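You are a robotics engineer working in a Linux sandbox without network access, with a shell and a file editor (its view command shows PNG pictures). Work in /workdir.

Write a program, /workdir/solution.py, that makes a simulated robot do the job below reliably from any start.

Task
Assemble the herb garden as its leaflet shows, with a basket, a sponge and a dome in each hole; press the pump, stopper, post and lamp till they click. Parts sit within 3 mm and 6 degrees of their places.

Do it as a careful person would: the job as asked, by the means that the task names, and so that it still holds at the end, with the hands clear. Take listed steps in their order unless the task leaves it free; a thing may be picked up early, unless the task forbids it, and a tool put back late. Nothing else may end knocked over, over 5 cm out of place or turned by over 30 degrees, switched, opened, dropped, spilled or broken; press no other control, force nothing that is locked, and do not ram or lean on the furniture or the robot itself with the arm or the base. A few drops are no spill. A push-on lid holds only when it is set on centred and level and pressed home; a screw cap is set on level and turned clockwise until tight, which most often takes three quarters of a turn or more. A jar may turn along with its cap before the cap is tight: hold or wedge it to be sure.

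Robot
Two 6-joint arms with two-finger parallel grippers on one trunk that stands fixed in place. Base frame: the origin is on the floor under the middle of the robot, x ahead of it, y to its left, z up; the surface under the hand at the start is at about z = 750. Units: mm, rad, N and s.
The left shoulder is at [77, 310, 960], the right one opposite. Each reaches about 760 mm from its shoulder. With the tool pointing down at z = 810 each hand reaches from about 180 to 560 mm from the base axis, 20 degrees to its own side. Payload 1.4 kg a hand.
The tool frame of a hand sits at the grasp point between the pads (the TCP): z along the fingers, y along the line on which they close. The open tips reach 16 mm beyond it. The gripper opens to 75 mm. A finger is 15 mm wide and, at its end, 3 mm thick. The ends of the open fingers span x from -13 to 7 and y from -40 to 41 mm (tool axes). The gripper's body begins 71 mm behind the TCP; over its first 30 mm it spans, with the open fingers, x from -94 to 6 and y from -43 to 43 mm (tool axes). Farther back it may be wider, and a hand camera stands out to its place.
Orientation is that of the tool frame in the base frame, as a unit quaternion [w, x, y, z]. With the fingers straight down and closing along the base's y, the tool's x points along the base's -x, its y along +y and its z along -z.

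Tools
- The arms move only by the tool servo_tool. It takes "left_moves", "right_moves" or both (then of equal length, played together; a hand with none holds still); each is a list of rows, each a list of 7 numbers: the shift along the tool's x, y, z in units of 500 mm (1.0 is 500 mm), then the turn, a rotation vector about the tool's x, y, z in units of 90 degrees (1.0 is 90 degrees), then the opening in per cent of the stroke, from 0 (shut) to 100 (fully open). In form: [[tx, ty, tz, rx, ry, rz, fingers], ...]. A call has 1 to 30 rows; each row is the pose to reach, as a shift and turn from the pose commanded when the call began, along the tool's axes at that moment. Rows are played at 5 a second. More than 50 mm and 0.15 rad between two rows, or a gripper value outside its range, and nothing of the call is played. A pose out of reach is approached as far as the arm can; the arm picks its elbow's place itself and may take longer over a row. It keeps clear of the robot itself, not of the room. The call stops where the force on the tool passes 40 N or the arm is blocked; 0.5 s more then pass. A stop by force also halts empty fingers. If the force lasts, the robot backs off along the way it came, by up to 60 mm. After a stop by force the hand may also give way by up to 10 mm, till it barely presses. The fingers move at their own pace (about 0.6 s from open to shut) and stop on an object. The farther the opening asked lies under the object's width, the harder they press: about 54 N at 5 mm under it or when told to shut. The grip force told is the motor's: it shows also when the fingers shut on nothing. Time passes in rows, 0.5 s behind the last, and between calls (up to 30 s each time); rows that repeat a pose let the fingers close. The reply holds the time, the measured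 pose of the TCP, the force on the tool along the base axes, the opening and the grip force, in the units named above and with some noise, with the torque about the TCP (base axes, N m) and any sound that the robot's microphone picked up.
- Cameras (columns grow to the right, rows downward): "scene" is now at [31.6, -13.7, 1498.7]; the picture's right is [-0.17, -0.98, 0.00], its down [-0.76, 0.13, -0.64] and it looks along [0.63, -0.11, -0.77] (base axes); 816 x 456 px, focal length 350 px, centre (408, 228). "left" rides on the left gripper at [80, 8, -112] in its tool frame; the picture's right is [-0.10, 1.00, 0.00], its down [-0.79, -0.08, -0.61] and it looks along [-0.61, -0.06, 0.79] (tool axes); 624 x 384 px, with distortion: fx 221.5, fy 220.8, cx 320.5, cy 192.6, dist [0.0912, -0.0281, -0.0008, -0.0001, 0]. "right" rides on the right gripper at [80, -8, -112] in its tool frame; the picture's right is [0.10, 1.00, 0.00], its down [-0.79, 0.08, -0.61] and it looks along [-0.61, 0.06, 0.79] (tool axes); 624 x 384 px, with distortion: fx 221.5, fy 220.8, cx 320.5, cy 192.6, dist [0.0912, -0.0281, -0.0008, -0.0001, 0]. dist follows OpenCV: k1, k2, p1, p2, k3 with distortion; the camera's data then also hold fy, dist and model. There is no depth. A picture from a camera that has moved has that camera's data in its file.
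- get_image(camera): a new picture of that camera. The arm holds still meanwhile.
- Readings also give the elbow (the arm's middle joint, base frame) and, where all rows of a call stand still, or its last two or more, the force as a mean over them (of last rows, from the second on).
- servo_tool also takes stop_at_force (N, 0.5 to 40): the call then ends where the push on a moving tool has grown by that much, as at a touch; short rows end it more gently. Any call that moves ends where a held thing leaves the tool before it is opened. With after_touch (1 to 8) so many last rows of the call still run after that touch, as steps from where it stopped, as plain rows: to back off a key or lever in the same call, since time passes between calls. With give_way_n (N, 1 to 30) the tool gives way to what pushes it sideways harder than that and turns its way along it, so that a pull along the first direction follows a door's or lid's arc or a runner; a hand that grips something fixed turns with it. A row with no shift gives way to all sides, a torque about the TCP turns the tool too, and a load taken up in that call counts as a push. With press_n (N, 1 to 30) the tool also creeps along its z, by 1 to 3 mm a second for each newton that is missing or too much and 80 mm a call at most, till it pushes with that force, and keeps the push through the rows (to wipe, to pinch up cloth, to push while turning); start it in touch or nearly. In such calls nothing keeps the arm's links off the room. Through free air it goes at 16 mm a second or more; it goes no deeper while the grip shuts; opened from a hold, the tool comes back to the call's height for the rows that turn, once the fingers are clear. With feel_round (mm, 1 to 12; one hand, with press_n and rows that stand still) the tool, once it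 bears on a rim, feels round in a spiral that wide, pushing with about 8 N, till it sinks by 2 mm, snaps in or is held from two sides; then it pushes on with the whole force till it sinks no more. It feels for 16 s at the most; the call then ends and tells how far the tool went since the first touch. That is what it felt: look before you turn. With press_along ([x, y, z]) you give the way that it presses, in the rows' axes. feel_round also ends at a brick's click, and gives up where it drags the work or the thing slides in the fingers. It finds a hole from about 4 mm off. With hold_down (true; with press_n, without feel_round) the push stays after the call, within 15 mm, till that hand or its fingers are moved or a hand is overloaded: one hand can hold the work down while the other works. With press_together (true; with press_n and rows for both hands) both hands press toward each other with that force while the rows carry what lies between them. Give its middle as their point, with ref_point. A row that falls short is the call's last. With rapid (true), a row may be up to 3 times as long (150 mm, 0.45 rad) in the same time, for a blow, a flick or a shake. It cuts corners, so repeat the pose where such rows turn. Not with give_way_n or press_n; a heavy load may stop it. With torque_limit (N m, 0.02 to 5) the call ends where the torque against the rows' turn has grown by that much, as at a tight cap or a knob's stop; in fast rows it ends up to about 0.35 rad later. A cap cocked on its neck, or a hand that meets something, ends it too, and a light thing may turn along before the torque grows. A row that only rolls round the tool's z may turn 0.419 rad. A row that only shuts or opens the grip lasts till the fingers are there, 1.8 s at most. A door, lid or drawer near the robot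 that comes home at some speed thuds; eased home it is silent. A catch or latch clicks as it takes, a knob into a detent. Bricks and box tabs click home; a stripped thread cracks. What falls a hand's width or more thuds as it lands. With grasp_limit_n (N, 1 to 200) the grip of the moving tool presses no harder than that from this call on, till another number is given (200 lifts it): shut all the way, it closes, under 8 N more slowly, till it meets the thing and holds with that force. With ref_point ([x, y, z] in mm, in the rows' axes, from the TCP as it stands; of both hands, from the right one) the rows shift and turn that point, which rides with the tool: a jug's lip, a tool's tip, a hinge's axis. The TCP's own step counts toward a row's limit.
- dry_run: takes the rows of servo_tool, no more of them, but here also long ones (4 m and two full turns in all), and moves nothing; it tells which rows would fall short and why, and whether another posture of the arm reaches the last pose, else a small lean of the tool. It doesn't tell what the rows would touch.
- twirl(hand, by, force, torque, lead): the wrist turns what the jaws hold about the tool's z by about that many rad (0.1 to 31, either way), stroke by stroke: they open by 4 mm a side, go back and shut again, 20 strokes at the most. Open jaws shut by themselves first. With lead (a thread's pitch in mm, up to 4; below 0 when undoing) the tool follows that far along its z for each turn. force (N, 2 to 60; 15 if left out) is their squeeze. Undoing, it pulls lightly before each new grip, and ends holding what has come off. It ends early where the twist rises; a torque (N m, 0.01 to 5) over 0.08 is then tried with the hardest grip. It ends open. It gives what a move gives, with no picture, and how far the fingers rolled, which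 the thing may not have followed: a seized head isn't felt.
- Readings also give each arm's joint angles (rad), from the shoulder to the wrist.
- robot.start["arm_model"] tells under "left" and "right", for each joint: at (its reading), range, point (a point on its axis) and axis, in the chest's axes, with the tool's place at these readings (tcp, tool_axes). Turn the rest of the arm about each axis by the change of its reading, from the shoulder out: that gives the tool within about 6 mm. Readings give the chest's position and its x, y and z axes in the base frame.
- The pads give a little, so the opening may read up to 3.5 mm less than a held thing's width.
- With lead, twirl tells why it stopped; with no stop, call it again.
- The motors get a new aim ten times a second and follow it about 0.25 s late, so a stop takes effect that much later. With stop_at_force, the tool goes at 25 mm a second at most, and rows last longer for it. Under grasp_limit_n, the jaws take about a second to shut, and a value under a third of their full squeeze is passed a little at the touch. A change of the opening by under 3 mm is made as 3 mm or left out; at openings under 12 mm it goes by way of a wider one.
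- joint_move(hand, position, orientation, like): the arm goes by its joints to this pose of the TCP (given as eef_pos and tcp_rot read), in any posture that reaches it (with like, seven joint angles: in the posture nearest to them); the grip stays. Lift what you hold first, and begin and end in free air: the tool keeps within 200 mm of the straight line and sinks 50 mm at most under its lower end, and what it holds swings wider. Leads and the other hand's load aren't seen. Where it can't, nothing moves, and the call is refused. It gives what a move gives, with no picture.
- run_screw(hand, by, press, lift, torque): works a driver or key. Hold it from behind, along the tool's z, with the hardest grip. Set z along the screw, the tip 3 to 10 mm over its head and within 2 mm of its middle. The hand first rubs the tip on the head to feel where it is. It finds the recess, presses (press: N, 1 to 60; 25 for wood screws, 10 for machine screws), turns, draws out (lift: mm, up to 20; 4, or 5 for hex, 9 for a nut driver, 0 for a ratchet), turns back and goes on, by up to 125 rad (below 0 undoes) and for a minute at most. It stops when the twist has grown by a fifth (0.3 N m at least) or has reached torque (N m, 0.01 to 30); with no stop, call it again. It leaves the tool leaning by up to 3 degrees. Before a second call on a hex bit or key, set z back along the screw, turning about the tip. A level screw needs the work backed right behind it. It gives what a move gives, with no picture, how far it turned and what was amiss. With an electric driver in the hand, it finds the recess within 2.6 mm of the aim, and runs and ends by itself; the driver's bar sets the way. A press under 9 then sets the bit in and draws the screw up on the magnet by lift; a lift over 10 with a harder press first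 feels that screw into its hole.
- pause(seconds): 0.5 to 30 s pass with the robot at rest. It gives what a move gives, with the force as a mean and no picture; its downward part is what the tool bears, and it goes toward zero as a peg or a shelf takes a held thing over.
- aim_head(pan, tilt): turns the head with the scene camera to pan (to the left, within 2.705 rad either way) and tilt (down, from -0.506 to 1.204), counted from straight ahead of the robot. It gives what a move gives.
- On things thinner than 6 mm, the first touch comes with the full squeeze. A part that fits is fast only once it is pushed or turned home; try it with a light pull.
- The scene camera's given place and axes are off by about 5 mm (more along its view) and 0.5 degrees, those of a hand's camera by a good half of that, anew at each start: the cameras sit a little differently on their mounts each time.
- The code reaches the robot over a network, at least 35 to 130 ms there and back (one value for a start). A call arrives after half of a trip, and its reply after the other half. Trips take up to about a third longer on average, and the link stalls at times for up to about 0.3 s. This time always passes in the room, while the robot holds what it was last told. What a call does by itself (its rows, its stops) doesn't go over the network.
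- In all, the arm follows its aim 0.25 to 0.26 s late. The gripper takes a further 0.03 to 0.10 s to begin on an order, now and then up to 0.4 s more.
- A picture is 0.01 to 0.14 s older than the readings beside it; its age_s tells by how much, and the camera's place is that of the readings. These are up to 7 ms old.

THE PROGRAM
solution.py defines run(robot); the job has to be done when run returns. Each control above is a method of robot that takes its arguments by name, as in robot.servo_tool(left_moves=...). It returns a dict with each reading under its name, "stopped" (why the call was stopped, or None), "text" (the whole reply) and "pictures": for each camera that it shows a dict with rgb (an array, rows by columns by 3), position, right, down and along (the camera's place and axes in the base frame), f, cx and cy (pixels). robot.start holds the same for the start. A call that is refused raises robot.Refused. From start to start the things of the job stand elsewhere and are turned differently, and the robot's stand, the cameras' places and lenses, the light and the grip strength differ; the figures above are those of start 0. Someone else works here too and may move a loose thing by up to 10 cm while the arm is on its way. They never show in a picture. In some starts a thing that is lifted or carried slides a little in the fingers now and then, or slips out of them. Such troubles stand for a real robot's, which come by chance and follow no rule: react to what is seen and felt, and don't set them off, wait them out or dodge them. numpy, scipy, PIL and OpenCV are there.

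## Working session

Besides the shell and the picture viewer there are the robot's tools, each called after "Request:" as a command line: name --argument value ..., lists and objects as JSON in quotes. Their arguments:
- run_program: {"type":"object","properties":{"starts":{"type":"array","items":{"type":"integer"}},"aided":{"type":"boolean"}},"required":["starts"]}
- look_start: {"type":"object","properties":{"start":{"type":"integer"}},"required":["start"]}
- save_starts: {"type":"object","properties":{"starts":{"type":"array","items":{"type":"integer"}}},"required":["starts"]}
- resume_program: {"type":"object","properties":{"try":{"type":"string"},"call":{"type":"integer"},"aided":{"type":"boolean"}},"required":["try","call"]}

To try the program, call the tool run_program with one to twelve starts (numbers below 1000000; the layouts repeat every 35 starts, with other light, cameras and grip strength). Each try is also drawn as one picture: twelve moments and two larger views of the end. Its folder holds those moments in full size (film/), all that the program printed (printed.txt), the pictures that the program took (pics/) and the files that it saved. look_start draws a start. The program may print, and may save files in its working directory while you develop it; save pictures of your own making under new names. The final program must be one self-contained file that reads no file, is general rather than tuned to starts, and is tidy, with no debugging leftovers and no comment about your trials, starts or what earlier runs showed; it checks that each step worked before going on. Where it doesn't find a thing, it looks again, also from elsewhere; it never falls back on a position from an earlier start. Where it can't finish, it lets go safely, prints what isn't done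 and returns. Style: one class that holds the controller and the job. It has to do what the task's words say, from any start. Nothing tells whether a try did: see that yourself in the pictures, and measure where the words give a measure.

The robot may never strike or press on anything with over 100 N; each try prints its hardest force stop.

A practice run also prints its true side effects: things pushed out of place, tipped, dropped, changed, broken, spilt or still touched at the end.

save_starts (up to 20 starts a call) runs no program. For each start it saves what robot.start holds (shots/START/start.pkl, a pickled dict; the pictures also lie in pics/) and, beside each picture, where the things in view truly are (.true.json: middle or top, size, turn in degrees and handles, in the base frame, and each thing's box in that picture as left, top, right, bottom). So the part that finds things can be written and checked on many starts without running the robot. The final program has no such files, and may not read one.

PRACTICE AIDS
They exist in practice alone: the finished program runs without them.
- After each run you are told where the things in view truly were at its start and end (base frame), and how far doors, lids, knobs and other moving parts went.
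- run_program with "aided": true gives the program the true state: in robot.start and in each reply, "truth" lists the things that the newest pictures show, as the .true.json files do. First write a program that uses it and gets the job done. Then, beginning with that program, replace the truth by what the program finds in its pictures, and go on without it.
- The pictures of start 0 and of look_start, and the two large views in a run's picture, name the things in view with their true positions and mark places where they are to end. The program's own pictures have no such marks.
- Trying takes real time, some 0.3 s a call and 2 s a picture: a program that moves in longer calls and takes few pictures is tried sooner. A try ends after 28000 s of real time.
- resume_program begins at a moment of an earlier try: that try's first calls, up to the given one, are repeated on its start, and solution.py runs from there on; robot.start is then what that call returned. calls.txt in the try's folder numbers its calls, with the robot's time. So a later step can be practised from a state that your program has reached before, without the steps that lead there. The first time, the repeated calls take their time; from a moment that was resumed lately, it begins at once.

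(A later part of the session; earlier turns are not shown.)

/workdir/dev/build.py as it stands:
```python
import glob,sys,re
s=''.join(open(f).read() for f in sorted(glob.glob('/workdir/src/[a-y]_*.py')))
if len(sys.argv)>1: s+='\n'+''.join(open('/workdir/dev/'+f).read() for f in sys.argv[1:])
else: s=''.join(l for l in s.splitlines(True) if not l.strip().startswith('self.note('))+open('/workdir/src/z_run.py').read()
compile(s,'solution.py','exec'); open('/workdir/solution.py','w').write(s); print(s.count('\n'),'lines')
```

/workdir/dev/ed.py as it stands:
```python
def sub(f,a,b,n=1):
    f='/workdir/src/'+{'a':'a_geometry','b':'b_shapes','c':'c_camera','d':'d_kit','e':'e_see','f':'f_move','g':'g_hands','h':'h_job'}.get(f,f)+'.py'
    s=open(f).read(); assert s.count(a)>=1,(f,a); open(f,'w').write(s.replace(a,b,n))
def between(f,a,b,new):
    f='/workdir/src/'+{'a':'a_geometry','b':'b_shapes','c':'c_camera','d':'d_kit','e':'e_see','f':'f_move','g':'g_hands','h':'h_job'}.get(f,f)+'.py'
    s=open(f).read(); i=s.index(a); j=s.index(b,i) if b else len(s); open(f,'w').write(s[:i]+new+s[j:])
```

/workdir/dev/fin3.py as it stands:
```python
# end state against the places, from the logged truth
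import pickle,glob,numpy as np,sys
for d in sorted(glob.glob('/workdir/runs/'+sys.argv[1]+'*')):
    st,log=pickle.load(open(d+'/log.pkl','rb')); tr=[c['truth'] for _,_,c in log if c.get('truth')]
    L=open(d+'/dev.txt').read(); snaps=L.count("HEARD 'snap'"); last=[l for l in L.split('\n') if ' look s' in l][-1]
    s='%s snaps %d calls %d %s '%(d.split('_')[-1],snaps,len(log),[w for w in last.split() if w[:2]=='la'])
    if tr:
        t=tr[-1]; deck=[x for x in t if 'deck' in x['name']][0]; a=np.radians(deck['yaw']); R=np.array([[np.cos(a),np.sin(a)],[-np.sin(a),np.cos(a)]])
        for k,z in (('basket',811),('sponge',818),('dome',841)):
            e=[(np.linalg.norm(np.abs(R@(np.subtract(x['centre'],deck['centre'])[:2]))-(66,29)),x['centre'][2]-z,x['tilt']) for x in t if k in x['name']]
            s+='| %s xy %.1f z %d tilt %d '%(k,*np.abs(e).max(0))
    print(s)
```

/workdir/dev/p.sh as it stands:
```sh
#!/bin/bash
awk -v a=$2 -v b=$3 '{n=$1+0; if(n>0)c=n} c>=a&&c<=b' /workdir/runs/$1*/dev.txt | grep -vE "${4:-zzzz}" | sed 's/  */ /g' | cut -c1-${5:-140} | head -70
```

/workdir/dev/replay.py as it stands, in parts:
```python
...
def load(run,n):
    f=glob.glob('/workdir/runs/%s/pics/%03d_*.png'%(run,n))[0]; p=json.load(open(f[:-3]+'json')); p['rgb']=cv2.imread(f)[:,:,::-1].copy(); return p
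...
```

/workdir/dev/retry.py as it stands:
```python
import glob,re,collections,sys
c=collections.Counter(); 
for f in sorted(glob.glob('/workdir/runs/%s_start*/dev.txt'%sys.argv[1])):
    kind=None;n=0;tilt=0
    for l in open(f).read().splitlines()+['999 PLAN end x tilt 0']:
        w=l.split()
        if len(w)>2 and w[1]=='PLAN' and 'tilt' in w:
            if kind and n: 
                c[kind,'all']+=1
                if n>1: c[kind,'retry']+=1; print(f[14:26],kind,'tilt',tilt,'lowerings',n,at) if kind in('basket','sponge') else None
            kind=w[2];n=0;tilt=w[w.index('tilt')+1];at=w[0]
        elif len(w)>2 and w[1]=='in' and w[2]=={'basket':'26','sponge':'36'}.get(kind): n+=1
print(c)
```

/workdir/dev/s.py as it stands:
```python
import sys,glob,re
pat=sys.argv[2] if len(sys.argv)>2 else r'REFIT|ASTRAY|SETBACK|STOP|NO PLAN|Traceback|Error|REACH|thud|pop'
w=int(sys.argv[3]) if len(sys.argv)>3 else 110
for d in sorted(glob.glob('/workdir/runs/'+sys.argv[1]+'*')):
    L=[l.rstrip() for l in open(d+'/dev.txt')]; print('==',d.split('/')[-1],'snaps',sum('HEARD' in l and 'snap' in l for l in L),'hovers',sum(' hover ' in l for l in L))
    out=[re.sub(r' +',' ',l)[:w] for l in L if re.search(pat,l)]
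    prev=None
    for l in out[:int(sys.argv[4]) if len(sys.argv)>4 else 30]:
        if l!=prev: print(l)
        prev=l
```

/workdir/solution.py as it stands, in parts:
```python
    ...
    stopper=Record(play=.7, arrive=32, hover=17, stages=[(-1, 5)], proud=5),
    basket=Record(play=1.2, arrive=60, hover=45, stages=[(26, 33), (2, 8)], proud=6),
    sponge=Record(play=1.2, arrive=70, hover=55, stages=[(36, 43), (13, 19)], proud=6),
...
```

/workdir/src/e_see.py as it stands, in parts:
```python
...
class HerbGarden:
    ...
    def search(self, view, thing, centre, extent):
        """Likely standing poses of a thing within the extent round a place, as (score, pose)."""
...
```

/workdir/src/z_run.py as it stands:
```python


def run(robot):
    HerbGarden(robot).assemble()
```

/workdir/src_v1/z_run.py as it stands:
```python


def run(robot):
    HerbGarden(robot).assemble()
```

Request:
run_program --starts '[212,213,214,215,216,217,218,219,220,221,222,223]' --aided true

```text
start 212: the program ran to its end; ended at 844 s after 413 calls; force stops 0; side effects: none; picture: runs/030_start212/film.png
truly, at the start (base frame, mm): garden tank middle [497.0, -263.0, 798.0], turned -95.0 degrees; planting deck middle [348.0, -545.0, 787.0], turned -90.0 degrees; net basket middle [534.0, 170.0, 798.0], turned -89.0 degrees; seed sponge middle [462.0, 168.0, 802.0], turned -89.0 degrees; sprouting dome middle [386.0, 169.0, 792.0], turned -89.0 degrees; net basket middle [536.0, 99.0, 798.0], turned -89.0 degrees; seed sponge middle [464.0, 97.0, 802.0], turned -89.0 degrees; sprouting dome middle [388.0, 96.0, 792.0], turned -89.0 degrees; net basket middle [538.0, 28.0, 798.0], turned -89.0 degrees; seed sponge middle [466.0, 26.0, 802.0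], turned -89.0 degrees; sprouting dome middle [390.0, 24.0, 792.0], turned -89.0 degrees; net basket middle [540.0, -43.0, 798.0], turned -89.0 degrees; seed sponge middle [468.0, -45.0, 802.0], turned -89.0 degrees; sprouting dome middle [392.0, -49.0, 792.0], turned -89.0 degrees; water pump middle [309.0, -12.0, 795.0], turned -89.0 degrees; filler stopper middle [306.0, 98.0, 784.0], turned -89.0 degrees
truly, at the end (base frame, mm): garden tank middle [327.0, -222.0, 798.0], turned -90.0 degrees; planting deck middle [312.0, -222.0, 831.0], turned -90.0 degrees; net basket middle [283.0, -157.0, 811.0], turned -137.0 degrees; seed sponge middle [342.0, -158.0, 818.0], turned -135.0 degrees; sprouting dome middle [283.0, -156.0, 841.0], turned -74.0 degrees; net basket middle [342.0, -157.0, 811.0], turned -121.0 degrees; seed sponge middle [284.0, -158.0, 818.0], turned -114.0 degrees; sprouting dome middle [343.0, -156.0, 841.0], turned -106.0 degrees; net basket middle [283.0, -288.0, 811.0], turned 167.0 degrees; seed sponge middle [342.0, -287.0, 818.0], turned -119.0 degrees; sprouting dome middle [284.0, -289.0, 841.0], turned -44.0 degrees; net basket middle [342.0, -287.0, 811.0], turned -88.0 degrees; seed sponge middle [283.0, -289.0, 818.0], turned -15.0 degrees; sprouting dome middle [342.0, -289.0, 841.0], turned -164.0 degrees; filler stopper middle [270.0, -222.0, 825.0], turned 136.0 degrees; lamp post middle [394.0, -222.0, 916.0], turned -89.0 degrees

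start 213: the program ran to its end; ended at 919 s after 418 calls; force stops 0; side effects: none; picture: runs/030_start213/film.png
truly, at the start (base frame, mm): garden tank middle [509.0, -51.0, 798.0], turned -90.0 degrees; planting deck middle [398.0, -345.0, 787.0], turned -90.0 degrees; net basket middle [600.0, 371.0, 798.0], turned -90.0 degrees; seed sponge middle [528.0, 371.0, 802.0], turned -90.0 degrees; sprouting dome middle [452.0, 373.0, 792.0], turned -90.0 degrees; net basket middle [600.0, 300.0, 798.0], turned -90.0 degrees; seed sponge middle [528.0, 300.0, 802.0], turned -90.0 degrees; sprouting dome middle [452.0, 301.0, 792.0], turned -90.0 degrees; net basket middle [600.0, 229.0, 798.0], turned -90.0 degrees; seed sponge middle [528.0, 229.0, 802.0], turned -90.0 degrees; sprouting dome middle [452.0, 229.0, 792.0], turned -90.0 degrees; net basket middle [600.0, 158.0, 798.0], turned -90.0 degrees; seed sponge middle [528.0, 158.0, 802.0], turned -90.0 degrees; sprouting dome middle [452.0, 156.0, 792.0], turned -90.0 degrees; water pump middle [370.0, 195.0, 795.0], turned -90.0 degrees; filler stopper middle [370.0, 305.0, 784.0], turned -90.0 degrees
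truly, at the end (base frame, mm): garden tank middle [396.0, -22.0, 798.0], turned -90.0 degrees; planting deck middle [381.0, -23.0, 831.0], turned -90.0 degrees; net basket middle [409.0, 43.0, 811.0], turned -122.0 degrees; seed sponge middle [410.0, 42.0, 818.0], turned -134.0 degrees; sprouting dome middle [410.0, 43.0, 841.0], turned 75.0 degrees; net basket middle [352.0, 44.0, 811.0], turned -133.0 degrees; seed sponge middle [351.0, 43.0, 818.0], turned -132.0 degrees; sprouting dome middle [352.0, 45.0, 841.0], turned -90.0 degrees; net basket middle [409.0, -88.0, 811.0], turned -121.0 degrees; seed sponge middle [352.0, -89.0, 818.0], turned -123.0 degrees; sprouting dome middle [353.0, -88.0, 841.0], turned -108.0 degrees; net basket middle [352.0, -89.0, 811.0], turned -123.0 degrees; seed sponge middle [408.0, -88.0, 818.0], turned -120.0 degrees; sprouting dome middle [408.0, -88.0, 841.0], turned -74.0 degrees; filler stopper middle [339.0, -23.0, 825.0], turned -122.0 degrees; lamp post middle [464.0, -22.0, 916.0], turned -90.0 degrees

start 214: the program ran to its end; ended at 785 s after 388 calls; force stops 0; side effects: none; picture: runs/030_start214/film.png
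truly, at the start (base frame, mm): garden tank middle [468.0, -254.0, 798.0], turned -90.0 degrees; planting deck middle [348.0, -545.0, 787.0], turned -90.0 degrees; net basket middle [550.0, 171.0, 798.0], turned -90.0 degrees; seed sponge middle [478.0, 171.0, 802.0], turned -90.0 degrees; sprouting dome middle [402.0, 173.0, 792.0], turned -90.0 degrees; net basket middle [550.0, 100.0, 798.0], turned -90.0 degrees; seed sponge middle [478.0, 100.0, 802.0], turned -90.0 degrees; sprouting dome middle [402.0, 101.0, 792.0], turned -90.0 degrees; net basket middle [550.0, 29.0, 798.0], turned -90.0 degrees; seed sponge middle [478.0, 29.0, 802.0], turned -90.0 degrees; sprouting dome middle [402.0, 29.0, 792.0], turned -90.0 degrees; net basket middle [550.0, -42.0, 798.0], turned -90.0 degrees; seed sponge middle [478.0, -42.0, 802.0], turned -90.0 degrees; sprouting dome middle [402.0, -44.0, 792.0], turned -90.0 degrees; water pump middle [320.0, -5.0, 795.0], turned -90.0 degrees; filler stopper middle [320.0, 105.0, 784.0], turned -90.0 degrees
truly, at the end (base frame, mm): garden tank middle [347.0, -217.0, 798.0], turned -90.0 degrees; planting deck middle [333.0, -217.0, 831.0], turned -90.0 degrees; net basket middle [304.0, -150.0, 811.0], turned -136.0 degrees; seed sponge middle [362.0, -151.0, 818.0], turned -137.0 degrees; sprouting dome middle [304.0, -150.0, 841.0], turned -105.0 degrees; net basket middle [361.0, -151.0, 811.0], turned -119.0 degrees; seed sponge middle [303.0, -149.0, 818.0], turned -120.0 degrees; sprouting dome middle [362.0, -150.0, 841.0], turned -105.0 degrees; net basket middle [304.0, -283.0, 811.0], turned 180.0 degrees; seed sponge middle [361.0, -282.0, 818.0], turned -121.0 degrees; sprouting dome middle [306.0, -282.0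, 841.0], turned -134.0 degrees; net basket middle [362.0, -283.0, 811.0], turned -122.0 degrees; seed sponge middle [304.0, -282.0, 818.0], turned -114.0 degrees; sprouting dome middle [363.0, -282.0, 841.0], turned -166.0 degrees; filler stopper middle [291.0, -217.0, 825.0], turned -30.0 degrees; lamp post middle [415.0, -217.0, 916.0], turned -90.0 degrees

start 215: the program ran to its end; ended at 1012 s after 481 calls; force stops 0; side effects: none; picture: runs/030_start215/film.png
truly, at the start (base frame, mm): garden tank middle [479.0, -86.0, 798.0], turned -112.0 degrees; planting deck middle [348.0, -395.0, 787.0], turned -90.0 degrees; net basket middle [550.0, 321.0, 798.0], turned -90.0 degrees; seed sponge middle [478.0, 321.0, 802.0], turned -90.0 degrees; sprouting dome middle [402.0, 323.0, 792.0], turned -90.0 degrees; net basket middle [550.0, 250.0, 798.0], turned -90.0 degrees; seed sponge middle [478.0, 250.0, 802.0], turned -90.0 degrees; sprouting dome middle [402.0, 251.0, 792.0], turned -90.0 degrees; net basket middle [550.0, 179.0, 798.0], turned -90.0 degrees; seed sponge middle [478.0, 179.0, 802.0], turned -90.0 degrees; sprouting dome middle [402.0, 179.0, 792.0], turned -90.0 degrees; net basket middle [550.0, 108.0, 798.0], turned -90.0 degrees; seed sponge middle [478.0, 108.0, 802.0], turned -90.0 degrees; sprouting dome middle [402.0, 106.0, 792.0], turned -90.0 degrees; water pump middle [320.0, 145.0, 795.0], turned -90.0 degrees; filler stopper middle [320.0, 255.0, 784.0], turned -90.0 degrees
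truly, at the end (base frame, mm): garden tank middle [362.0, -74.0, 798.0], turned -90.0 degrees; planting deck middle [347.0, -74.0, 831.0], turned -90.0 degrees; net basket middle [377.0, -8.0, 811.0], turned -136.0 degrees; seed sponge middle [377.0, -9.0, 818.0], turned -135.0 degrees; sprouting dome middle [377.0, -7.0, 841.0], turned 163.0 degrees; net basket middle [319.0, -8.0, 811.0], turned -136.0 degrees; seed sponge middle [318.0, -7.0, 818.0], turned -118.0 degrees; sprouting dome middle [318.0, -6.0, 841.0], turned -108.0 degrees; net basket middle [318.0, -140.0, 811.0], turned -76.0 degrees; seed sponge middle [317.0, -140.0, 818.0], turned -136.0 degrees; sprouting dome middle [375.0, -139.0, 841.0], turned -137.0 degrees; net basket middle [376.0, -140.0, 811.0], turned -134.0 degrees; seed sponge middle [375.0, -139.0, 818.0], turned -105.0 degrees; sprouting dome middle [317.0, -139.0, 841.0], turned -75.0 degrees; filler stopper middle [305.0, -74.0, 825.0], turned -105.0 degrees; lamp post middle [429.0, -74.0, 916.0], turned -90.0 degrees

start 216: the program ran to its end; ended at 932 s after 462 calls; force stops 0; side effects: none; picture: runs/030_start216/film.png
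truly, at the start (base frame, mm): garden tank middle [519.0, -204.0, 798.0], turned -79.0 degrees; planting deck middle [398.0, -495.0, 787.0], turned -90.0 degrees; net basket middle [600.0, 221.0, 798.0], turned -90.0 degrees; seed sponge middle [528.0, 221.0, 802.0], turned -90.0 degrees; sprouting dome middle [452.0, 223.0, 792.0], turned -90.0 degrees; net basket middle [600.0, 150.0, 798.0], turned -90.0 degrees; seed sponge middle [528.0, 150.0, 802.0], turned -90.0 degrees; sprouting dome middle [452.0, 151.0, 792.0], turned -90.0 degrees; net basket middle [600.0, 79.0, 798.0], turned -90.0 degrees; seed sponge middle [528.0, 79.0, 802.0], turned -90.0 degrees; sprouting dome middle [452.0, 79.0, 792.0], turned -90.0 degrees; net basket middle [600.0, 8.0, 798.0], turned -90.0 degrees; seed sponge middle [528.0, 8.0, 802.0], turned -90.0 degrees; sprouting dome middle [452.0, 6.0, 792.0], turned -90.0 degrees; water pump middle [370.0, 45.0, 795.0], turned -90.0 degrees; filler stopper middle [370.0, 155.0, 784.0], turned -90.0 degrees
truly, at the end (base frame, mm): garden tank middle [398.0, -174.0, 798.0], turned -90.0 degrees; planting deck middle [383.0, -174.0, 831.0], turned -91.0 degrees; net basket middle [413.0, -109.0, 811.0], turned -121.0 degrees; seed sponge middle [414.0, -110.0, 818.0], turned -121.0 degrees; sprouting dome middle [356.0, -107.0, 841.0], turned -78.0 degrees; net basket middle [355.0, -107.0, 811.0], turned -136.0 degrees; seed sponge middle [354.0, -108.0, 818.0], turned -142.0 degrees; sprouting dome middle [414.0, -109.0, 841.0], turned -120.0 degrees; net basket middle [354.0, -240.0, 811.0], turned -120.0 degrees; seed sponge middle [412.0, -241.0, 818.0], turned -111.0 degrees; sprouting dome middle [355.0, -241.0,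 841.0], turned -121.0 degrees; net basket middle [411.0, -241.0, 811.0], turned -124.0 degrees; seed sponge middle [354.0, -241.0, 818.0], turned -105.0 degrees; sprouting dome middle [412.0, -241.0, 841.0], turned -147.0 degrees; filler stopper middle [341.0, -174.0, 825.0], turned -121.0 degrees; lamp post middle [466.0, -174.0, 916.0], turned -90.0 degrees

start 217: the program ran to its end; ended at 942 s after 458 calls; force stops 0; side effects: none; picture: runs/030_start217/film.png
truly, at the start (base frame, mm): garden tank middle [467.0, -43.0, 798.0], turned -56.0 degrees; planting deck middle [348.0, -345.0, 787.0], turned -90.0 degrees; net basket middle [550.0, 371.0, 798.0], turned -90.0 degrees; seed sponge middle [478.0, 371.0, 802.0], turned -90.0 degrees; sprouting dome middle [402.0, 373.0, 792.0], turned -90.0 degrees; net basket middle [550.0, 300.0, 798.0], turned -90.0 degrees; seed sponge middle [478.0, 300.0, 802.0], turned -90.0 degrees; sprouting dome middle [402.0, 301.0, 792.0], turned -90.0 degrees; net basket middle [550.0, 229.0, 798.0], turned -90.0 degrees; seed sponge middle [478.0, 229.0, 802.0], turned -90.0 degrees; sprouting dome middle [402.0, 229.0, 792.0], turned -90.0 degrees; net basket middle [550.0, 158.0, 798.0], turned -90.0 degrees; seed sponge middle [478.0, 158.0, 802.0], turned -90.0 degrees; sprouting dome middle [402.0, 156.0, 792.0], turned -90.0 degrees; water pump middle [320.0, 195.0, 795.0], turned -90.0 degrees; filler stopper middle [320.0, 305.0, 784.0], turned -90.0 degrees
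truly, at the end (base frame, mm): garden tank middle [346.0, -29.0, 798.0], turned -90.0 degrees; planting deck middle [331.0, -29.0, 831.0], turned -90.0 degrees; net basket middle [359.0, 38.0, 811.0], turned -146.0 degrees; seed sponge middle [359.0, 37.0, 818.0], turned -140.0 degrees; sprouting dome middle [359.0, 38.0, 841.0], turned 161.0 degrees; net basket middle [302.0, 38.0, 811.0], turned -159.0 degrees; seed sponge middle [302.0, 38.0, 818.0], turned -150.0 degrees; sprouting dome middle [303.0, 37.0, 841.0], turned -106.0 degrees; net basket middle [360.0, -95.0, 811.0], turned -124.0 degrees; seed sponge middle [360.0, -94.0, 818.0], turned -135.0 degrees; sprouting dome middle [360.0, -94.0, 841.0], turned -130.0 degrees; net basket middle [302.0, -95.0, 811.0], turned -89.0 degrees; seed sponge middle [302.0, -95.0, 818.0], turned -135.0 degrees; sprouting dome middle [302.0, -94.0, 841.0], turned 168.0 degrees; filler stopper middle [289.0, -29.0, 825.0], turned -104.0 degrees; lamp post middle [413.0, -28.0, 916.0], turned -90.0 degrees

start 218: the program ran to its end; ended at 839 s after 397 calls; force stops 0; side effects: none; picture: runs/030_start218/film.png
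truly, at the start (base frame, mm): garden tank middle [420.0, -132.0, 798.0], turned -100.0 degrees; planting deck middle [295.0, -453.0, 787.0], turned -89.0 degrees; net basket middle [500.0, 271.0, 798.0], turned -90.0 degrees; seed sponge middle [428.0, 271.0, 802.0], turned -90.0 degrees; sprouting dome middle [352.0, 273.0, 792.0], turned -90.0 degrees; net basket middle [500.0, 200.0, 798.0], turned -90.0 degrees; seed sponge middle [428.0, 200.0, 802.0], turned -90.0 degrees; sprouting dome middle [352.0, 201.0, 792.0], turned -90.0 degrees; net basket middle [500.0, 129.0, 798.0], turned -90.0 degrees; seed sponge middle [428.0, 129.0, 802.0], turned -90.0 degrees; sprouting dome middle [352.0, 129.0, 792.0], turned -90.0 degrees; net basket middle [500.0, 58.0, 798.0], turned -90.0 degrees; seed sponge middle [428.0, 58.0, 802.0], turned -90.0 degrees; sprouting dome middle [352.0, 56.0, 792.0], turned -90.0 degrees; water pump middle [270.0, 95.0, 795.0], turned -90.0 degrees; filler stopper middle [270.0, 205.0, 784.0], turned -90.0 degrees
truly, at the end (base frame, mm): garden tank middle [302.0, -121.0, 798.0], turned -90.0 degrees; planting deck middle [288.0, -121.0, 831.0], turned -90.0 degrees; net basket middle [317.0, -56.0, 811.0], turned -137.0 degrees; seed sponge middle [317.0, -56.0, 818.0], turned -141.0 degrees; sprouting dome middle [260.0, -55.0, 841.0], turned -29.0 degrees; net basket middle [259.0, -55.0, 811.0], turned -135.0 degrees; seed sponge middle [260.0, -55.0, 818.0], turned -136.0 degrees; sprouting dome middle [318.0, -56.0, 841.0], turned -30.0 degrees; net basket middle [258.0, -187.0, 811.0], turned -151.0 degrees; seed sponge middle [259.0, -187.0, 818.0], turned -123.0 degrees; sprouting dome middle [259.0, -187.0,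 841.0], turned 118.0 degrees; net basket middle [317.0, -188.0, 811.0], turned 165.0 degrees; seed sponge middle [317.0, -187.0, 818.0], turned -106.0 degrees; sprouting dome middle [317.0, -188.0, 841.0], turned -123.0 degrees; filler stopper middle [246.0, -121.0, 825.0], turned -30.0 degrees; lamp post middle [370.0, -121.0, 916.0], turned -90.0 degrees

start 219: the program ran to its end; ended at 930 s after 437 calls; force stops 0; side effects: none; picture: runs/030_start219/film.png
truly, at the start (base frame, mm): garden tank middle [427.0, -207.0, 798.0], turned -89.0 degrees; planting deck middle [292.0, -500.0, 787.0], turned -90.0 degrees; net basket middle [500.0, 221.0, 798.0], turned -90.0 degrees; seed sponge middle [428.0, 221.0, 802.0], turned -90.0 degrees; sprouting dome middle [352.0, 223.0, 792.0], turned -90.0 degrees; net basket middle [500.0, 150.0, 798.0], turned -90.0 degrees; seed sponge middle [428.0, 150.0, 802.0], turned -90.0 degrees; sprouting dome middle [352.0, 151.0, 792.0], turned -90.0 degrees; net basket middle [500.0, 79.0, 798.0], turned -90.0 degrees; seed sponge middle [428.0, 79.0, 802.0], turned -90.0 degrees; sprouting dome middle [352.0, 79.0, 792.0], turned -90.0 degrees; net basket middle [500.0, 8.0, 798.0], turned -90.0 degrees; seed sponge middle [428.0, 8.0, 802.0], turned -90.0 degrees; sprouting dome middle [352.0, 6.0, 792.0], turned -90.0 degrees; water pump middle [270.0, 45.0, 795.0], turned -90.0 degrees; filler stopper middle [270.0, 155.0, 784.0], turned -90.0 degrees
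truly, at the end (base frame, mm): garden tank middle [294.0, -168.0, 798.0], turned -90.0 degrees; planting deck middle [280.0, -168.0, 831.0], turned -90.0 degrees; net basket middle [309.0, -101.0, 811.0], turned -135.0 degrees; seed sponge middle [308.0, -102.0, 818.0], turned -134.0 degrees; sprouting dome middle [308.0, -100.0, 841.0], turned -88.0 degrees; net basket middle [250.0, -102.0, 811.0], turned -137.0 degrees; seed sponge middle [250.0, -103.0, 818.0], turned -134.0 degrees; sprouting dome middle [249.0, -101.0, 841.0], turned -91.0 degrees; net basket middle [251.0, -234.0, 811.0], turned -135.0 degrees; seed sponge middle [308.0, -234.0, 818.0], turned -118.0 degrees; sprouting dome middle [309.0, -234.0, 841.0], turned -121.0 degrees; net basket middle [309.0, -234.0, 811.0], turned -89.0 degrees; seed sponge middle [250.0, -235.0, 818.0], turned -138.0 degrees; sprouting dome middle [251.0, -235.0, 841.0], turned -165.0 degrees; filler stopper middle [238.0, -168.0, 825.0], turned -30.0 degrees; lamp post middle [362.0, -168.0, 916.0], turned -90.0 degrees

start 220: the program ran to its end; ended at 964 s after 452 calls; force stops 0; side effects: none; picture: runs/030_start220/film.png
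truly, at the start (base frame, mm): garden tank middle [482.0, -94.0, 798.0], turned 90.0 degrees; planting deck middle [348.0, -395.0, 787.0], turned -90.0 degrees; net basket middle [550.0, 321.0, 798.0], turned -90.0 degrees; seed sponge middle [478.0, 321.0, 802.0], turned -90.0 degrees; sprouting dome middle [402.0, 323.0, 792.0], turned -90.0 degrees; net basket middle [550.0, 250.0, 798.0], turned -90.0 degrees; seed sponge middle [478.0, 250.0, 802.0], turned -90.0 degrees; sprouting dome middle [402.0, 251.0, 792.0], turned -90.0 degrees; net basket middle [550.0, 179.0, 798.0], turned -90.0 degrees; seed sponge middle [478.0, 179.0, 802.0], turned -90.0 degrees; sprouting dome middle [402.0, 179.0, 792.0], turned -90.0 degrees; net basket middle [550.0, 108.0, 798.0], turned -90.0 degrees; seed sponge middle [478.0, 108.0, 802.0], turned -90.0 degrees; sprouting dome middle [402.0, 106.0, 792.0], turned -90.0 degrees; water pump middle [320.0, 145.0, 795.0], turned -90.0 degrees; filler stopper middle [320.0, 255.0, 784.0], turned -90.0 degrees
truly, at the end (base frame, mm): garden tank middle [343.0, -83.0, 798.0], turned -89.0 degrees; planting deck middle [328.0, -83.0, 831.0], turned -89.0 degrees; net basket middle [357.0, -17.0, 811.0], turned -134.0 degrees; seed sponge middle [356.0, -17.0, 818.0], turned -135.0 degrees; sprouting dome middle [356.0, -18.0, 841.0], turned 163.0 degrees; net basket middle [299.0, -18.0, 811.0], turned -144.0 degrees; seed sponge middle [298.0, -18.0, 818.0], turned -136.0 degrees; sprouting dome middle [299.0, -18.0, 841.0], turned -107.0 degrees; net basket middle [299.0, -150.0, 811.0], turned -136.0 degrees; seed sponge middle [358.0, -148.0, 818.0], turned -137.0 degrees; sprouting dome middle [358.0, -148.0,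 841.0], turned -137.0 degrees; net basket middle [358.0, -149.0, 811.0], turned -139.0 degrees; seed sponge middle [298.0, -150.0, 818.0], turned -120.0 degrees; sprouting dome middle [299.0, -150.0, 841.0], turned -73.0 degrees; filler stopper middle [286.0, -83.0, 825.0], turned -103.0 degrees; lamp post middle [410.0, -82.0, 916.0], turned -89.0 degrees

start 221: the program ran to its end; ended at 871 s after 424 calls; force stops 0; side effects: none; picture: runs/030_start221/film.png
truly, at the start (base frame, mm): garden tank middle [516.0, -179.0, 798.0], turned -90.0 degrees; planting deck middle [398.0, -495.0, 787.0], turned -90.0 degrees; net basket middle [600.0, 221.0, 798.0], turned -90.0 degrees; seed sponge middle [528.0, 221.0, 802.0], turned -90.0 degrees; sprouting dome middle [452.0, 223.0, 792.0], turned -90.0 degrees; net basket middle [600.0, 150.0, 798.0], turned -90.0 degrees; seed sponge middle [528.0, 150.0, 802.0], turned -90.0 degrees; sprouting dome middle [452.0, 151.0, 792.0], turned -90.0 degrees; net basket middle [600.0, 79.0, 798.0], turned -90.0 degrees; seed sponge middle [528.0, 79.0, 802.0], turned -90.0 degrees; sprouting dome middle [452.0, 79.0, 792.0], turned -90.0 degrees; net basket middle [600.0, 8.0, 798.0], turned -90.0 degrees; seed sponge middle [528.0, 8.0, 802.0], turned -90.0 degrees; sprouting dome middle [452.0, 6.0, 792.0], turned -90.0 degrees; water pump middle [370.0, 45.0, 795.0], turned -90.0 degrees; filler stopper middle [370.0, 155.0, 784.0], turned -90.0 degrees
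truly, at the end (base frame, mm): garden tank middle [402.0, -176.0, 798.0], turned -90.0 degrees; planting deck middle [387.0, -176.0, 831.0], turned -90.0 degrees; net basket middle [416.0, -111.0, 811.0], turned -124.0 degrees; seed sponge middle [416.0, -110.0, 818.0], turned -120.0 degrees; sprouting dome middle [357.0, -110.0, 841.0], turned -75.0 degrees; net basket middle [358.0, -110.0, 811.0], turned -134.0 degrees; seed sponge middle [357.0, -111.0, 818.0], turned -136.0 degrees; sprouting dome middle [415.0, -111.0, 841.0], turned -118.0 degrees; net basket middle [359.0, -242.0, 811.0], turned -127.0 degrees; seed sponge middle [417.0, -242.0, 818.0], turned -120.0 degrees; sprouting dome middle [360.0, -242.0, 841.0], turned -121.0 degrees; net basket middle [416.0, -242.0, 811.0], turned -102.0 degrees; seed sponge middle [358.0, -242.0, 818.0], turned -105.0 degrees; sprouting dome middle [416.0, -243.0, 841.0], turned -138.0 degrees; filler stopper middle [345.0, -176.0, 825.0], turned -119.0 degrees; lamp post middle [469.0, -176.0, 916.0], turned -90.0 degrees

start 222: the program ran to its end; ended at 846 s after 394 calls; force stops 0; side effects: none; picture: runs/030_start222/film.png
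truly, at the start (base frame, mm): garden tank middle [505.0, -220.0, 798.0], turned 86.0 degrees; planting deck middle [348.0, -545.0, 787.0], turned -90.0 degrees; net basket middle [550.0, 171.0, 798.0], turned -90.0 degrees; seed sponge middle [478.0, 171.0, 802.0], turned -90.0 degrees; sprouting dome middle [402.0, 173.0, 792.0], turned -90.0 degrees; net basket middle [550.0, 100.0, 798.0], turned -90.0 degrees; seed sponge middle [478.0, 100.0, 802.0], turned -90.0 degrees; sprouting dome middle [402.0, 101.0, 792.0], turned -90.0 degrees; net basket middle [550.0, 29.0, 798.0], turned -90.0 degrees; seed sponge middle [478.0, 29.0, 802.0], turned -90.0 degrees; sprouting dome middle [402.0, 29.0, 792.0], turned -90.0 degrees; net basket middle [550.0, -42.0, 798.0], turned -90.0 degrees; seed sponge middle [478.0, -42.0, 802.0], turned -90.0 degrees; sprouting dome middle [402.0, -44.0, 792.0], turned -90.0 degrees; water pump middle [320.0, -5.0, 795.0], turned -90.0 degrees; filler stopper middle [320.0, 105.0, 784.0], turned -90.0 degrees
truly, at the end (base frame, mm): garden tank middle [342.0, -223.0, 798.0], turned -89.0 degrees; planting deck middle [328.0, -224.0, 831.0], turned -89.0 degrees; net basket middle [297.0, -159.0, 811.0], turned -123.0 degrees; seed sponge middle [354.0, -158.0, 818.0], turned -110.0 degrees; sprouting dome middle [297.0, -158.0, 841.0], turned -107.0 degrees; net basket middle [355.0, -158.0, 811.0], turned -123.0 degrees; seed sponge middle [297.0, -160.0, 818.0], turned -135.0 degrees; sprouting dome middle [355.0, -158.0, 841.0], turned -106.0 degrees; net basket middle [300.0, -289.0, 811.0], turned -29.0 degrees; seed sponge middle [359.0, -289.0, 818.0], turned -125.0 degrees; sprouting dome middle [299.0, -289.0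, 841.0], turned -117.0 degrees; net basket middle [358.0, -290.0, 811.0], turned -123.0 degrees; seed sponge middle [301.0, -289.0, 818.0], turned -105.0 degrees; sprouting dome middle [357.0, -289.0, 841.0], turned -171.0 degrees; filler stopper middle [286.0, -224.0, 825.0], turned -133.0 degrees; lamp post middle [410.0, -222.0, 916.0], turned -89.0 degrees

start 223: the program ran to its end; ended at 873 s after 411 calls; force stops 0; side effects: none; picture: runs/030_start223/film.png
truly, at the start (base frame, mm): garden tank middle [441.0, -133.0, 798.0], turned -180.0 degrees; planting deck middle [298.0, -445.0, 787.0], turned -90.0 degrees; net basket middle [500.0, 271.0, 798.0], turned -90.0 degrees; seed sponge middle [428.0, 271.0, 802.0], turned -90.0 degrees; sprouting dome middle [352.0, 273.0, 792.0], turned -90.0 degrees; net basket middle [500.0, 200.0, 798.0], turned -90.0 degrees; seed sponge middle [428.0, 200.0, 802.0], turned -90.0 degrees; sprouting dome middle [352.0, 201.0, 792.0], turned -90.0 degrees; net basket middle [500.0, 129.0, 798.0], turned -90.0 degrees; seed sponge middle [428.0, 129.0, 802.0], turned -90.0 degrees; sprouting dome middle [352.0, 129.0, 792.0], turned -90.0 degrees; net basket middle [500.0, 58.0, 798.0], turned -90.0 degrees; seed sponge middle [428.0, 58.0, 802.0], turned -90.0 degrees; sprouting dome middle [352.0, 56.0, 792.0], turned -90.0 degrees; water pump middle [270.0, 95.0, 795.0], turned -90.0 degrees; filler stopper middle [270.0, 205.0, 784.0], turned -90.0 degrees
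truly, at the end (base frame, mm): garden tank middle [302.0, -119.0, 798.0], turned -89.0 degrees; planting deck middle [287.0, -120.0, 831.0], turned -89.0 degrees; net basket middle [314.0, -53.0, 811.0], turned -154.0 degrees; seed sponge middle [315.0, -52.0, 818.0], turned -150.0 degrees; sprouting dome middle [256.0, -54.0, 841.0], turned -3.0 degrees; net basket middle [256.0, -54.0, 811.0], turned -136.0 degrees; seed sponge middle [256.0, -53.0, 818.0], turned -137.0 degrees; sprouting dome middle [315.0, -53.0, 841.0], turned -136.0 degrees; net basket middle [259.0, -186.0, 811.0], turned -151.0 degrees; seed sponge middle [259.0, -185.0, 818.0], turned -134.0 degrees; sprouting dome middle [260.0, -185.0, 841.0], turned 115.0 degrees; net basket middle [318.0, -186.0, 811.0], turned -105.0 degrees; seed sponge middle [317.0, -185.0, 818.0], turned -104.0 degrees; sprouting dome middle [317.0, -185.0, 841.0], turned -120.0 degrees; filler stopper middle [245.0, -121.0, 825.0], turned -73.0 degrees; lamp post middle [369.0, -118.0, 916.0], turned -89.0 degrees
```

```bash
cd /workdir/dev; python3 fin3.py 030; python3 s.py 030 'SETBACK|STOP|REACH|ASTRAY|thud|pop|Traceback|REFIT (basket|sponge)' 100 8; python3 retry.py 030
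```

```text
start212 snaps 4 calls 413 ['la97'] | basket xy 1.4 z 0 tilt 0 | sponge xy 2.2 z 0 tilt 0 | dome xy 2.0 z 0 tilt 0 
start213 snaps 4 calls 418 ['la98'] | basket xy 1.4 z 0 tilt 0 | sponge xy 2.2 z 0 tilt 0 | dome xy 2.2 z 0 tilt 0 
start214 snaps 4 calls 388 ['la98'] | basket xy 1.0 z 0 tilt 0 | sponge xy 2.2 z 0 tilt 0 | dome xy 2.2 z 0 tilt 0 
start215 snaps 4 calls 481 ['la98'] | basket xy 1.0 z 0 tilt 0 | sponge xy 1.4 z 0 tilt 0 | dome xy 2.0 z 0 tilt 0 
start216 snaps 4 calls 462 ['la98'] | basket xy 1.3 z 0 tilt 0 | sponge xy 1.9 z 0 tilt 0 | dome xy 2.6 z 0 tilt 0 
start217 snaps 4 calls 458 ['la95'] | basket xy 1.4 z 0 tilt 0 | sponge xy 1.0 z 0 tilt 0 | dome xy 1.4 z 0 tilt 0 
start218 snaps 4 calls 397 ['la98'] | basket xy 1.0 z 0 tilt 0 | sponge xy 1.0 z 0 tilt 0 | dome xy 1.4 z 0 tilt 0 
start219 snaps 4 calls 437 ['la98'] | basket xy 1.0 z 0 tilt 0 | sponge xy 1.4 z 0 tilt 0 | dome xy 2.2 z 0 tilt 0 
start220 snaps 4 calls 452 ['la98'] | basket xy 1.3 z 0 tilt 0 | sponge xy 2.2 z 0 tilt 0 | dome xy 1.5 z 0 tilt 0 
start221 snaps 4 calls 424 ['la98'] | basket xy 1.0 z 0 tilt 0 | sponge xy 1.4 z 0 tilt 0 | dome xy 2.0 z 0 tilt 0 
start222 snaps 4 calls 394 ['la98'] | basket xy 1.5 z 0 tilt 0 | sponge xy 1.9 z 0 tilt 0 | dome xy 1.9 z 0 tilt 0 
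start223 snaps 4 calls 411 ['la95'] | basket xy 1.0 z 0 tilt 0 | sponge xy 1.7 z 0 tilt 0 | dome xy 1.7 z 0 tilt 0 
== 030_start212 snaps 4 hovers 24
106 SETBACK the basket is not where it was
172 REFIT basket 0.36 -> 0.56 [ 1.7 0.0 1.1 | -1.9 -0.1 0.2]
190 REFIT sponge 0.46 -> 0.61 [ -1.6 0.2 1.9 | -0.6 -0.2 0.2]
== 030_start213 snaps 4 hovers 22
 27 SETBACK the pump is not where it was
 31 SETBACK the pump is not where it was
191 REFIT sponge 0.56 -> 0.77 [ -1.7 -3.8 6.0 | -0.8 0.8 -3.4]
214 REFIT sponge 0.62 -> 0.73 [ -3.5 -3.5 4.0 | -0.4 -0.8 2.8]
253 REFIT sponge 0.62 -> 0.75 [ -4.8 -4.1 6.9 | -0.2 1.3 -1.9]
== 030_start214 snaps 4 hovers 18
148 REFIT basket 0.25 -> 0.46 [ 1.4 0.3 -4.5 | 1.2 0.5 -0.2]
== 030_start215 snaps 4 hovers 29
151 REFIT basket 0.38 -> 0.54 [ 2.2 -0.1 0.2 | -5.6 -0.8 -0.2]
227 SETBACK the basket does not go into its seat
254 REFIT sponge 0.55 -> 0.65 [ -0.4 -0.0 1.5 | 0.2 -0.2 0.0]
265 REFIT sponge 0.64 -> 0.75 [ -1.7 -1.6 3.7 | 1.4 -0.8 4.5]
271 REFIT sponge 0.45 -> 0.64 [ 1.7 0.1 0.5 | -0.5 -0.9 0.1]
285 REFIT sponge 0.63 -> 0.75 [ -4.5 -4.3 8.0 | -1.0 0.8 -1.2]
311 REFIT sponge 0.37 -> 0.60 [ 1.1 0.3 1.1 | -0.3 -0.6 0.0]
== 030_start216 snaps 4 hovers 27
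== 030_start217 snaps 4 hovers 21
 60 SETBACK the deck is not where it was
 67 STOP stopped in row 6 (right hand): the held thing left the tool; the commanded pose is now the 
 67 SETBACK the deck slipped out of the fingers
199 SETBACK the sponge is not where it was
239 REFIT sponge 0.59 -> 0.71 [ -3.7 -3.2 7.9 | 1.0 0.0 -3.3]
241 REFIT sponge 0.62 -> 0.72 [ -1.6 -1.5 5.3 | 1.8 -3.5 -1.4]
== 030_start218 snaps 4 hovers 19
189 REFIT sponge 0.61 -> 0.73 [ -4.2 -3.8 7.4 | -1.5 1.7 -1.3]
247 REFIT sponge 0.63 -> 0.75 [ -5.0 -2.2 7.3 | 0.1 1.2 -6.3]
== 030_start219 snaps 4 hovers 19
 37 SETBACK the tank is not where it was
155 REFIT basket 0.49 -> 0.63 [ 0.8 0.0 -1.1 | 0.6 -0.7 0.0]
240 REFIT sponge 0.63 -> 0.74 [ -3.9 -1.1 4.7 | 2.3 2.0 -0.7]
279 REFIT sponge 0.60 -> 0.74 [ -1.1 -5.5 6.2 | -0.0 0.7 -1.9]
== 030_start220 snaps 4 hovers 26
== 030_start221 snaps 4 hovers 21
178 REFIT basket 0.45 -> 0.55 [ 0.6 0.0 -0.8 | -0.0 -0.3 0.1]
== 030_start222 snaps 4 hovers 18
 15 SETBACK the tank is not where it was
114 REFIT basket 0.43 -> 0.59 [ 0.9 0.1 -0.3 | -4.9 -0.8 0.2]
149 REFIT basket 0.47 -> 0.58 [ 0.7 0.1 -1.3 | -0.1 -0.7 0.0]
198 REFIT sponge 0.45 -> 0.65 [ 0.2 0.0 -1.6 | -0.2 -0.1 -0.1]
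357 STOP stopped in row 4 (right hand): the held thing left the tool; the commanded pose is now the 
357 SETBACK the lamp slipped out of the fingers
== 030_start223 snaps 4 hovers 21
199 REFIT sponge 0.62 -> 0.73 [ -4.4 -1.5 6.1 | 1.6 1.3 -2.5]
253 REFIT sponge 0.62 -> 0.75 [ -4.4 -1.8 5.8 | 0.5 1.5 -2.6]
379 SETBACK the lamp is not where it was
030_start215 basket tilt 30 lowerings 6 163
Counter({('basket', 'all'): 49, ('sponge', 'all'): 48, ('basket', 'retry'): 1})
```

```bash
cd /workdir/dev; ./p.sh 030_start215 144 185 zzzz 165 | head -42; python3 - <<'EOF'
import pickle,numpy as np
log=pickle.load(open('/workdir/runs/030_start215/log.pkl','rb'))[1]
for n in range(146,180):
    t=log[n-1][2].get('truth') or []
    b=[x for x in t if 'basket' in x['name'] and x['centre'][2]>812 or 'basket' in x['name'] and x['tilt']]
    if b: print(n,b[0]['centre'],b[0]['tilt'],end='; ')
print([x['centre'] for x in t if 'deck' in x['name']])
EOF
```

```text
145 look l [ -0.3 -0.3 0.1 | 0.0 -0.1 0.1] ta83 de66 st90 ba79 ba83
145 seated basket 0.69 -> 0.69 [-0. -0. -0.] [0. 0. 0.] aside 0.6
 true seat-part ERR [-0.1 -1.1 -0.2]
145 PLAN basket left at [547.4 247.6 774. ] to [314.3 -8.6 787.3] yaw -0 -> -46 tilt 24 24 aside 0 0.8s
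147 look l [ -0.8 4.1 -1.4 | -0.1 -0.0 0.0] 
147 confirm basket 0.52
148 down l [ 2.3 0.4 0.6 | 0.2 -0.2 0.3] F [ 5.2 -0.1 1.4] op 60.0 
151 REFIT basket 0.38 -> 0.54 [ 2.2 -0.1 0.2 | -5.6 -0.8 -0.2]
151 look l [ -0.0 1.3 -0.7 | -0.0 0.0 0.1] held [ 0.2 0.1 -0.3 | -0.3 0.1 0.1] 0.60 w[-0.4 1.7 -0.6] ba59
153 look l [ -4.7 -4.5 2.2 | 0.2 0.0 -0.1] held [ 0.2 0.0 -0.2 | -0.0 0.1 0.0] 0.43 w[-5.1 -4. 1.9] ta85 de87 st97 ba70 ba85 ba43
157 look l [ -0.2 -0.2 0.3 | 0.0 -0.0 -0.1] held [ 0.1 0.0 -0.0 | 0.0 0.0 0.0] 0.40 w[-0.3 -0.2 0.2] ta77 de88 st96 ba62 ba86 ba39
157 hover l [ 0.0 -0.1 -0.8 | 0.1 0.0 0.0] F [-0.8 0.6 -0.1] op 39.2 ERR [ 0.7 -1.6 -0. ]
158 in 26 l [ 0.0 -0.2 27.5 | -0.1 0.1 0.1] F [ 0.5 -0.8 2.2] op 39.2 ERR [ 0.8 -2.7 0.3]
159 in 2 l [ 0.7 -1.9 6.2 | -0.2 -0.3 0.0] F [ 2.8 -3.3 5.7] op 39.2 ERR [ 1.2 -2.2 -0. ]
163 look l [ -0.2 0.4 -0.3 | -0.0 -0.0 -0.0] ta81 de81 st96 ba70 ba85 ba75
163 seated basket 0.66 -> 0.66 [-0. -0. 0.] [0. 0. 0.] aside 0.5
 true seat-part ERR [ 0.2 -0.4 -0.2]
163 PLAN basket left at [547.9 176.3 774. ] to [ 313.5 -140.2 787.3] yaw -14 -> -61 tilt 30 30 aside 0 0.4s
165 look l [ -0.6 3.2 -2.8 | 0.1 -0.1 0.1] 
165 confirm basket 0.53
167 down l [ -3.6 -0.0 -5.5 | 0.0 0.5 -0.1] F [-0.5 0.2 1. ] op 60.2 
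170 look l [ 0.4 0.8 -0.6 | -0.0 -0.0 0.0] held [ -0.4 0.0 -0.2 | 1.3 0.3 -0.8] 0.56 w[ 0.2 -0.1 -0.2] ba56
172 look l [ -5.6 -2.1 -1.9 | 0.4 0.1 -0.3] held [ -0.2 -0.0 -0.2 | 0.1 -0.5 -0.1] 0.64 w[-6.4 -2.1 -2.6] ta69 de68 st96 ba73 ba64
177 look l [ -0.2 0.2 -0.6 | 0.1 -0.1 0.0] held [ 0.1 -0.0 -0.1 | 0.0 -0.1 -0.0] 0.47 w[-0. 0.4 -0.6] ta68 de58 st93 ba69 ba47
177 hover l [ 0.0 0.7 -2.0 | 0.0 0.1 0.1] F [ 0.3 -0.4 0. ] op 38.4 ERR [-1.1 0.2 0.8]
178 in 26 l [ -0.1 -1.0 27.8 | -0.3 -0.3 -0.0] F [ 0.6 -1. 1.3] op 38.4 ERR [-2.3 0.7 0.5]
179 in 2 l [ 1.5 -3.2 9.8 | -0.8 -0.4 0.0] F [-0.1 -1.1 4.9] op 38.6 ERR [-1.8 -0.3 0.5]
181 look l [ 0.4 0.3 -0.1 | -0.0 -0.0 0.1] held [ 0.1 -0.0 -0.2 | -0.0 -0.2 0.0] 0.59 w[0.6 0.4 0.2] ta71 de69 st91 ba73 ba59
185 look l [ -0.3 0.1 -0.2 | 0.0 -0.0 -0.0] held [ 0.2 0.0 -0.1 | -0.0 -0.1 0.0] 0.47 w[-0.3 0.2 -0.2] ta70 de67 st94 ba71 ba47
185 hover l [ -0.7 -0.8 -1.0 | -0.1 0.0 -0.0] F [ 0. -0.5 -1. ] op 38.4 ERR [-1.9 0.8 0.7]
149 [550.0, 252.0, 799.0] 4; 150 [550.0, 252.0, 835.0] 4; 151 [550.0, 252.0, 835.0] 4; 152 [313.0, -10.0, 871.0] 2; 153 [313.0, -10.0, 871.0] 2; 154 [318.0, -8.0, 857.0] 1; 155 [317.0, -4.0, 856.0] 2; 156 [318.0, -6.0, 855.0] 1; 157 [318.0, -6.0, 855.0] 1; 158 [318.0, -5.0, 838.0] 1; 159 [318.0, -7.0, 817.0] 1; 160 [318.0, -7.0, 817.0] 1; 168 [551.0, 180.0, 798.0] 2; 169 [550.0, 181.0, 837.0] 2; 170 [550.0, 181.0, 837.0] 2; 171 [311.0, -143.0, 869.0] 1; 172 [311.0, -143.0, 869.0] 1; 173 [318.0, -139.0, 854.0] 1; 174 [317.0, -139.0, 854.0] 0; 175 [319.0, -141.0, 856.0] 1; 176 [318.0, -139.0, 853.0] 0; 177 [318.0, -139.0, 853.0] 0; 178 [319.0, -141.0, 838.0] 1; 179 [320.0, -142.0, 820.0] 1; [[347.0, -74.0, 831.0]]
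```

```bash
cd /workdir/dev; cat > lim.py <<'EOF'
import glob,re,collections,sys,numpy as np
D=collections.defaultdict(list)
for f in sorted(glob.glob('/workdir/runs/02[2-6]_start*/dev.txt')+glob.glob('/workdir/runs/03*_start*/dev.txt')):
    kind=None; seen=set()
    for l in open(f):
        w=l.split()
        if len(w)>2 and w[1]=='PLAN' and 'tilt' in w: kind=w[2]; seen=set()
        elif len(w)>2 and w[1] in('in','down') and kind:
            key=(kind,w[1]+(w[2] if w[1]=='in' else ''))
            if key in seen: continue
            seen.add(key); D[key].append(float(re.search(r'\[(.*?)\|',l).group(1).split()[2]))
for k in sorted(D):
    a=np.sort(D[k]); print(k,len(a),'low',a[:3],'median',np.median(a).round(1),'high',a[-5:])
EOF
python3 lim.py
```

```text
('basket', 'down') 201 low [-6.3 -6.3 -5.5] median -0.9 high [1.1 1.2 1.2 1.2 1.2]
('basket', 'in2') 201 low [0.2 0.3 0.4] median 3.8 high [7.2 7.3 7.4 8.1 9.8]
('basket', 'in26') 201 low [22.7 22.8 23.1] median 26.9 high [30.7 31.6 31.8 32.2 32.6]
('deck', 'down') 53 low [-2.4 -2.1 -1.5] median -0.1 high [1.1 1.1 1.2 1.2 1.2]
('deck', 'in-4') 50 low [-1.6 -1.3 -1.3] median -0.5 high [0.6 1.4 1.5 1.7 3.6]
('dome', 'down') 193 low [-6.9 -6.8 -5.7] median -0.5 high [1.1 1.1 1.2 1.2 1.2]
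('dome', 'in2') 191 low [-0.1 -0.1  0.1] median 2.7 high [11.4 11.6 12.  12.8 15.2]
('lamp', 'down') 46 low [-5.6 -2.6 -2.2] median -0.2 high [0.8 0.9 1.  1.  2.4]
('lamp', 'in12') 45 low [13.9 14.5 14.6] median 15.4 high [17.9 18.1 18.2 18.5 18.8]
('lamp', 'in5') 11 low [11.5 11.8 12.7] median 13.2 high [13.5 13.7 13.8 14.1 14.9]
('lamp', 'in8') 34 low [12.4 12.7 12.9] median 13.5 high [14.2 14.5 16.3 16.7 16.7]
('post', 'down') 47 low [-3.5 -3.4 -3.4] median -0.4 high [1.  1.  1.  1.1 1.2]
('post', 'in12') 47 low [ 9.7 10.2 10.4] median 12.3 high [15.8 16.3 16.4 18.1 22.1]
('post', 'in3') 47 low [1.  1.3 1.9] median 3.6 high [6.2 6.3 6.4 6.7 7.6]
('pump', 'down') 53 low [-5.  -4.9 -4.9] median -0.5 high [0.9 0.9 1.  1.1 1.2]
('pump', 'in-2') 53 low [0.3 0.5 0.5] median 1.7 high [ 4.5  6.1  6.2 11.4 13.1]
('sponge', 'down') 206 low [-6.  -5.9 -5.5] median -0.3 high [1.1 1.1 1.2 1.2 1.2]
('sponge', 'in10') 47 low [7.8 7.8 8. ] median 11.2 high [13.1 13.9 14.  15.1 15.4]
('sponge', 'in13') 150 low [ 9.3 10.  10.6] median 13.5 high [16.4 16.4 16.6 17.3 17.5]
('sponge', 'in36') 198 low [33.5 33.6 33.6] median 36.6 high [40.2 40.6 41.1 41.2 41.4]
('stopper', 'down') 50 low [-3.5 -3.4 -3.4] median -1.2 high [0.7 0.7 0.8 1.  1.1]
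('stopper', 'in-1') 50 low [-1.1 -1.  -1. ] median 1.1 high [3.4 4.9 5.2 5.4 7.2]
```

```bash
cd /workdir/dev; cat > e.py <<'EOF'
from ed import *
sub('d',"stages=[(26, 33), (2, 8)]","stages=[(26, 33), (2, 13)]")
EOF
python3 e.py; python3 build.py; cp ../solution.py final_v2.py; cp -r ../src ../src_v2; diff final_v1.py final_v2.py; grep -nE "open\(|print\(|truth|pickle|imwrite|self\.note\(" ../solution.py
```

```text
1607 lines
427c427
<     basket=Record(play=1.2, arrive=60, hover=45, stages=[(26, 33), (2, 8)], proud=6),
---
>     basket=Record(play=1.2, arrive=60, hover=45, stages=[(26, 33), (2, 13)], proud=6),
522a523
> ROLLED = np.array([0, 0, 0, .05, 0, 0])  # more for a racked part, which may tip as the fingers shut
633c634
<         self.forget(arm.held, covariance(GRIPPED, arm.pinch))
---
>         self.forget(arm.held, covariance(GRIPPED + ROLLED * (arm.held.kind in RACKED), arm.pinch))
857c858,859
<             moved = self.follow_post(view, load) if load.kind == 'post' else self.refit(view, load, eye.slip, eye.pinch)
---
>             slip = eye.slip + ROLLED * (load.kind in RACKED)
>             moved = self.follow_post(view, load) if load.kind == 'post' else self.refit(view, load, slip, eye.pinch)
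1602:            print(f'Not done: {left} ({self.trouble or "a part does not stay in its seat"}).')
```

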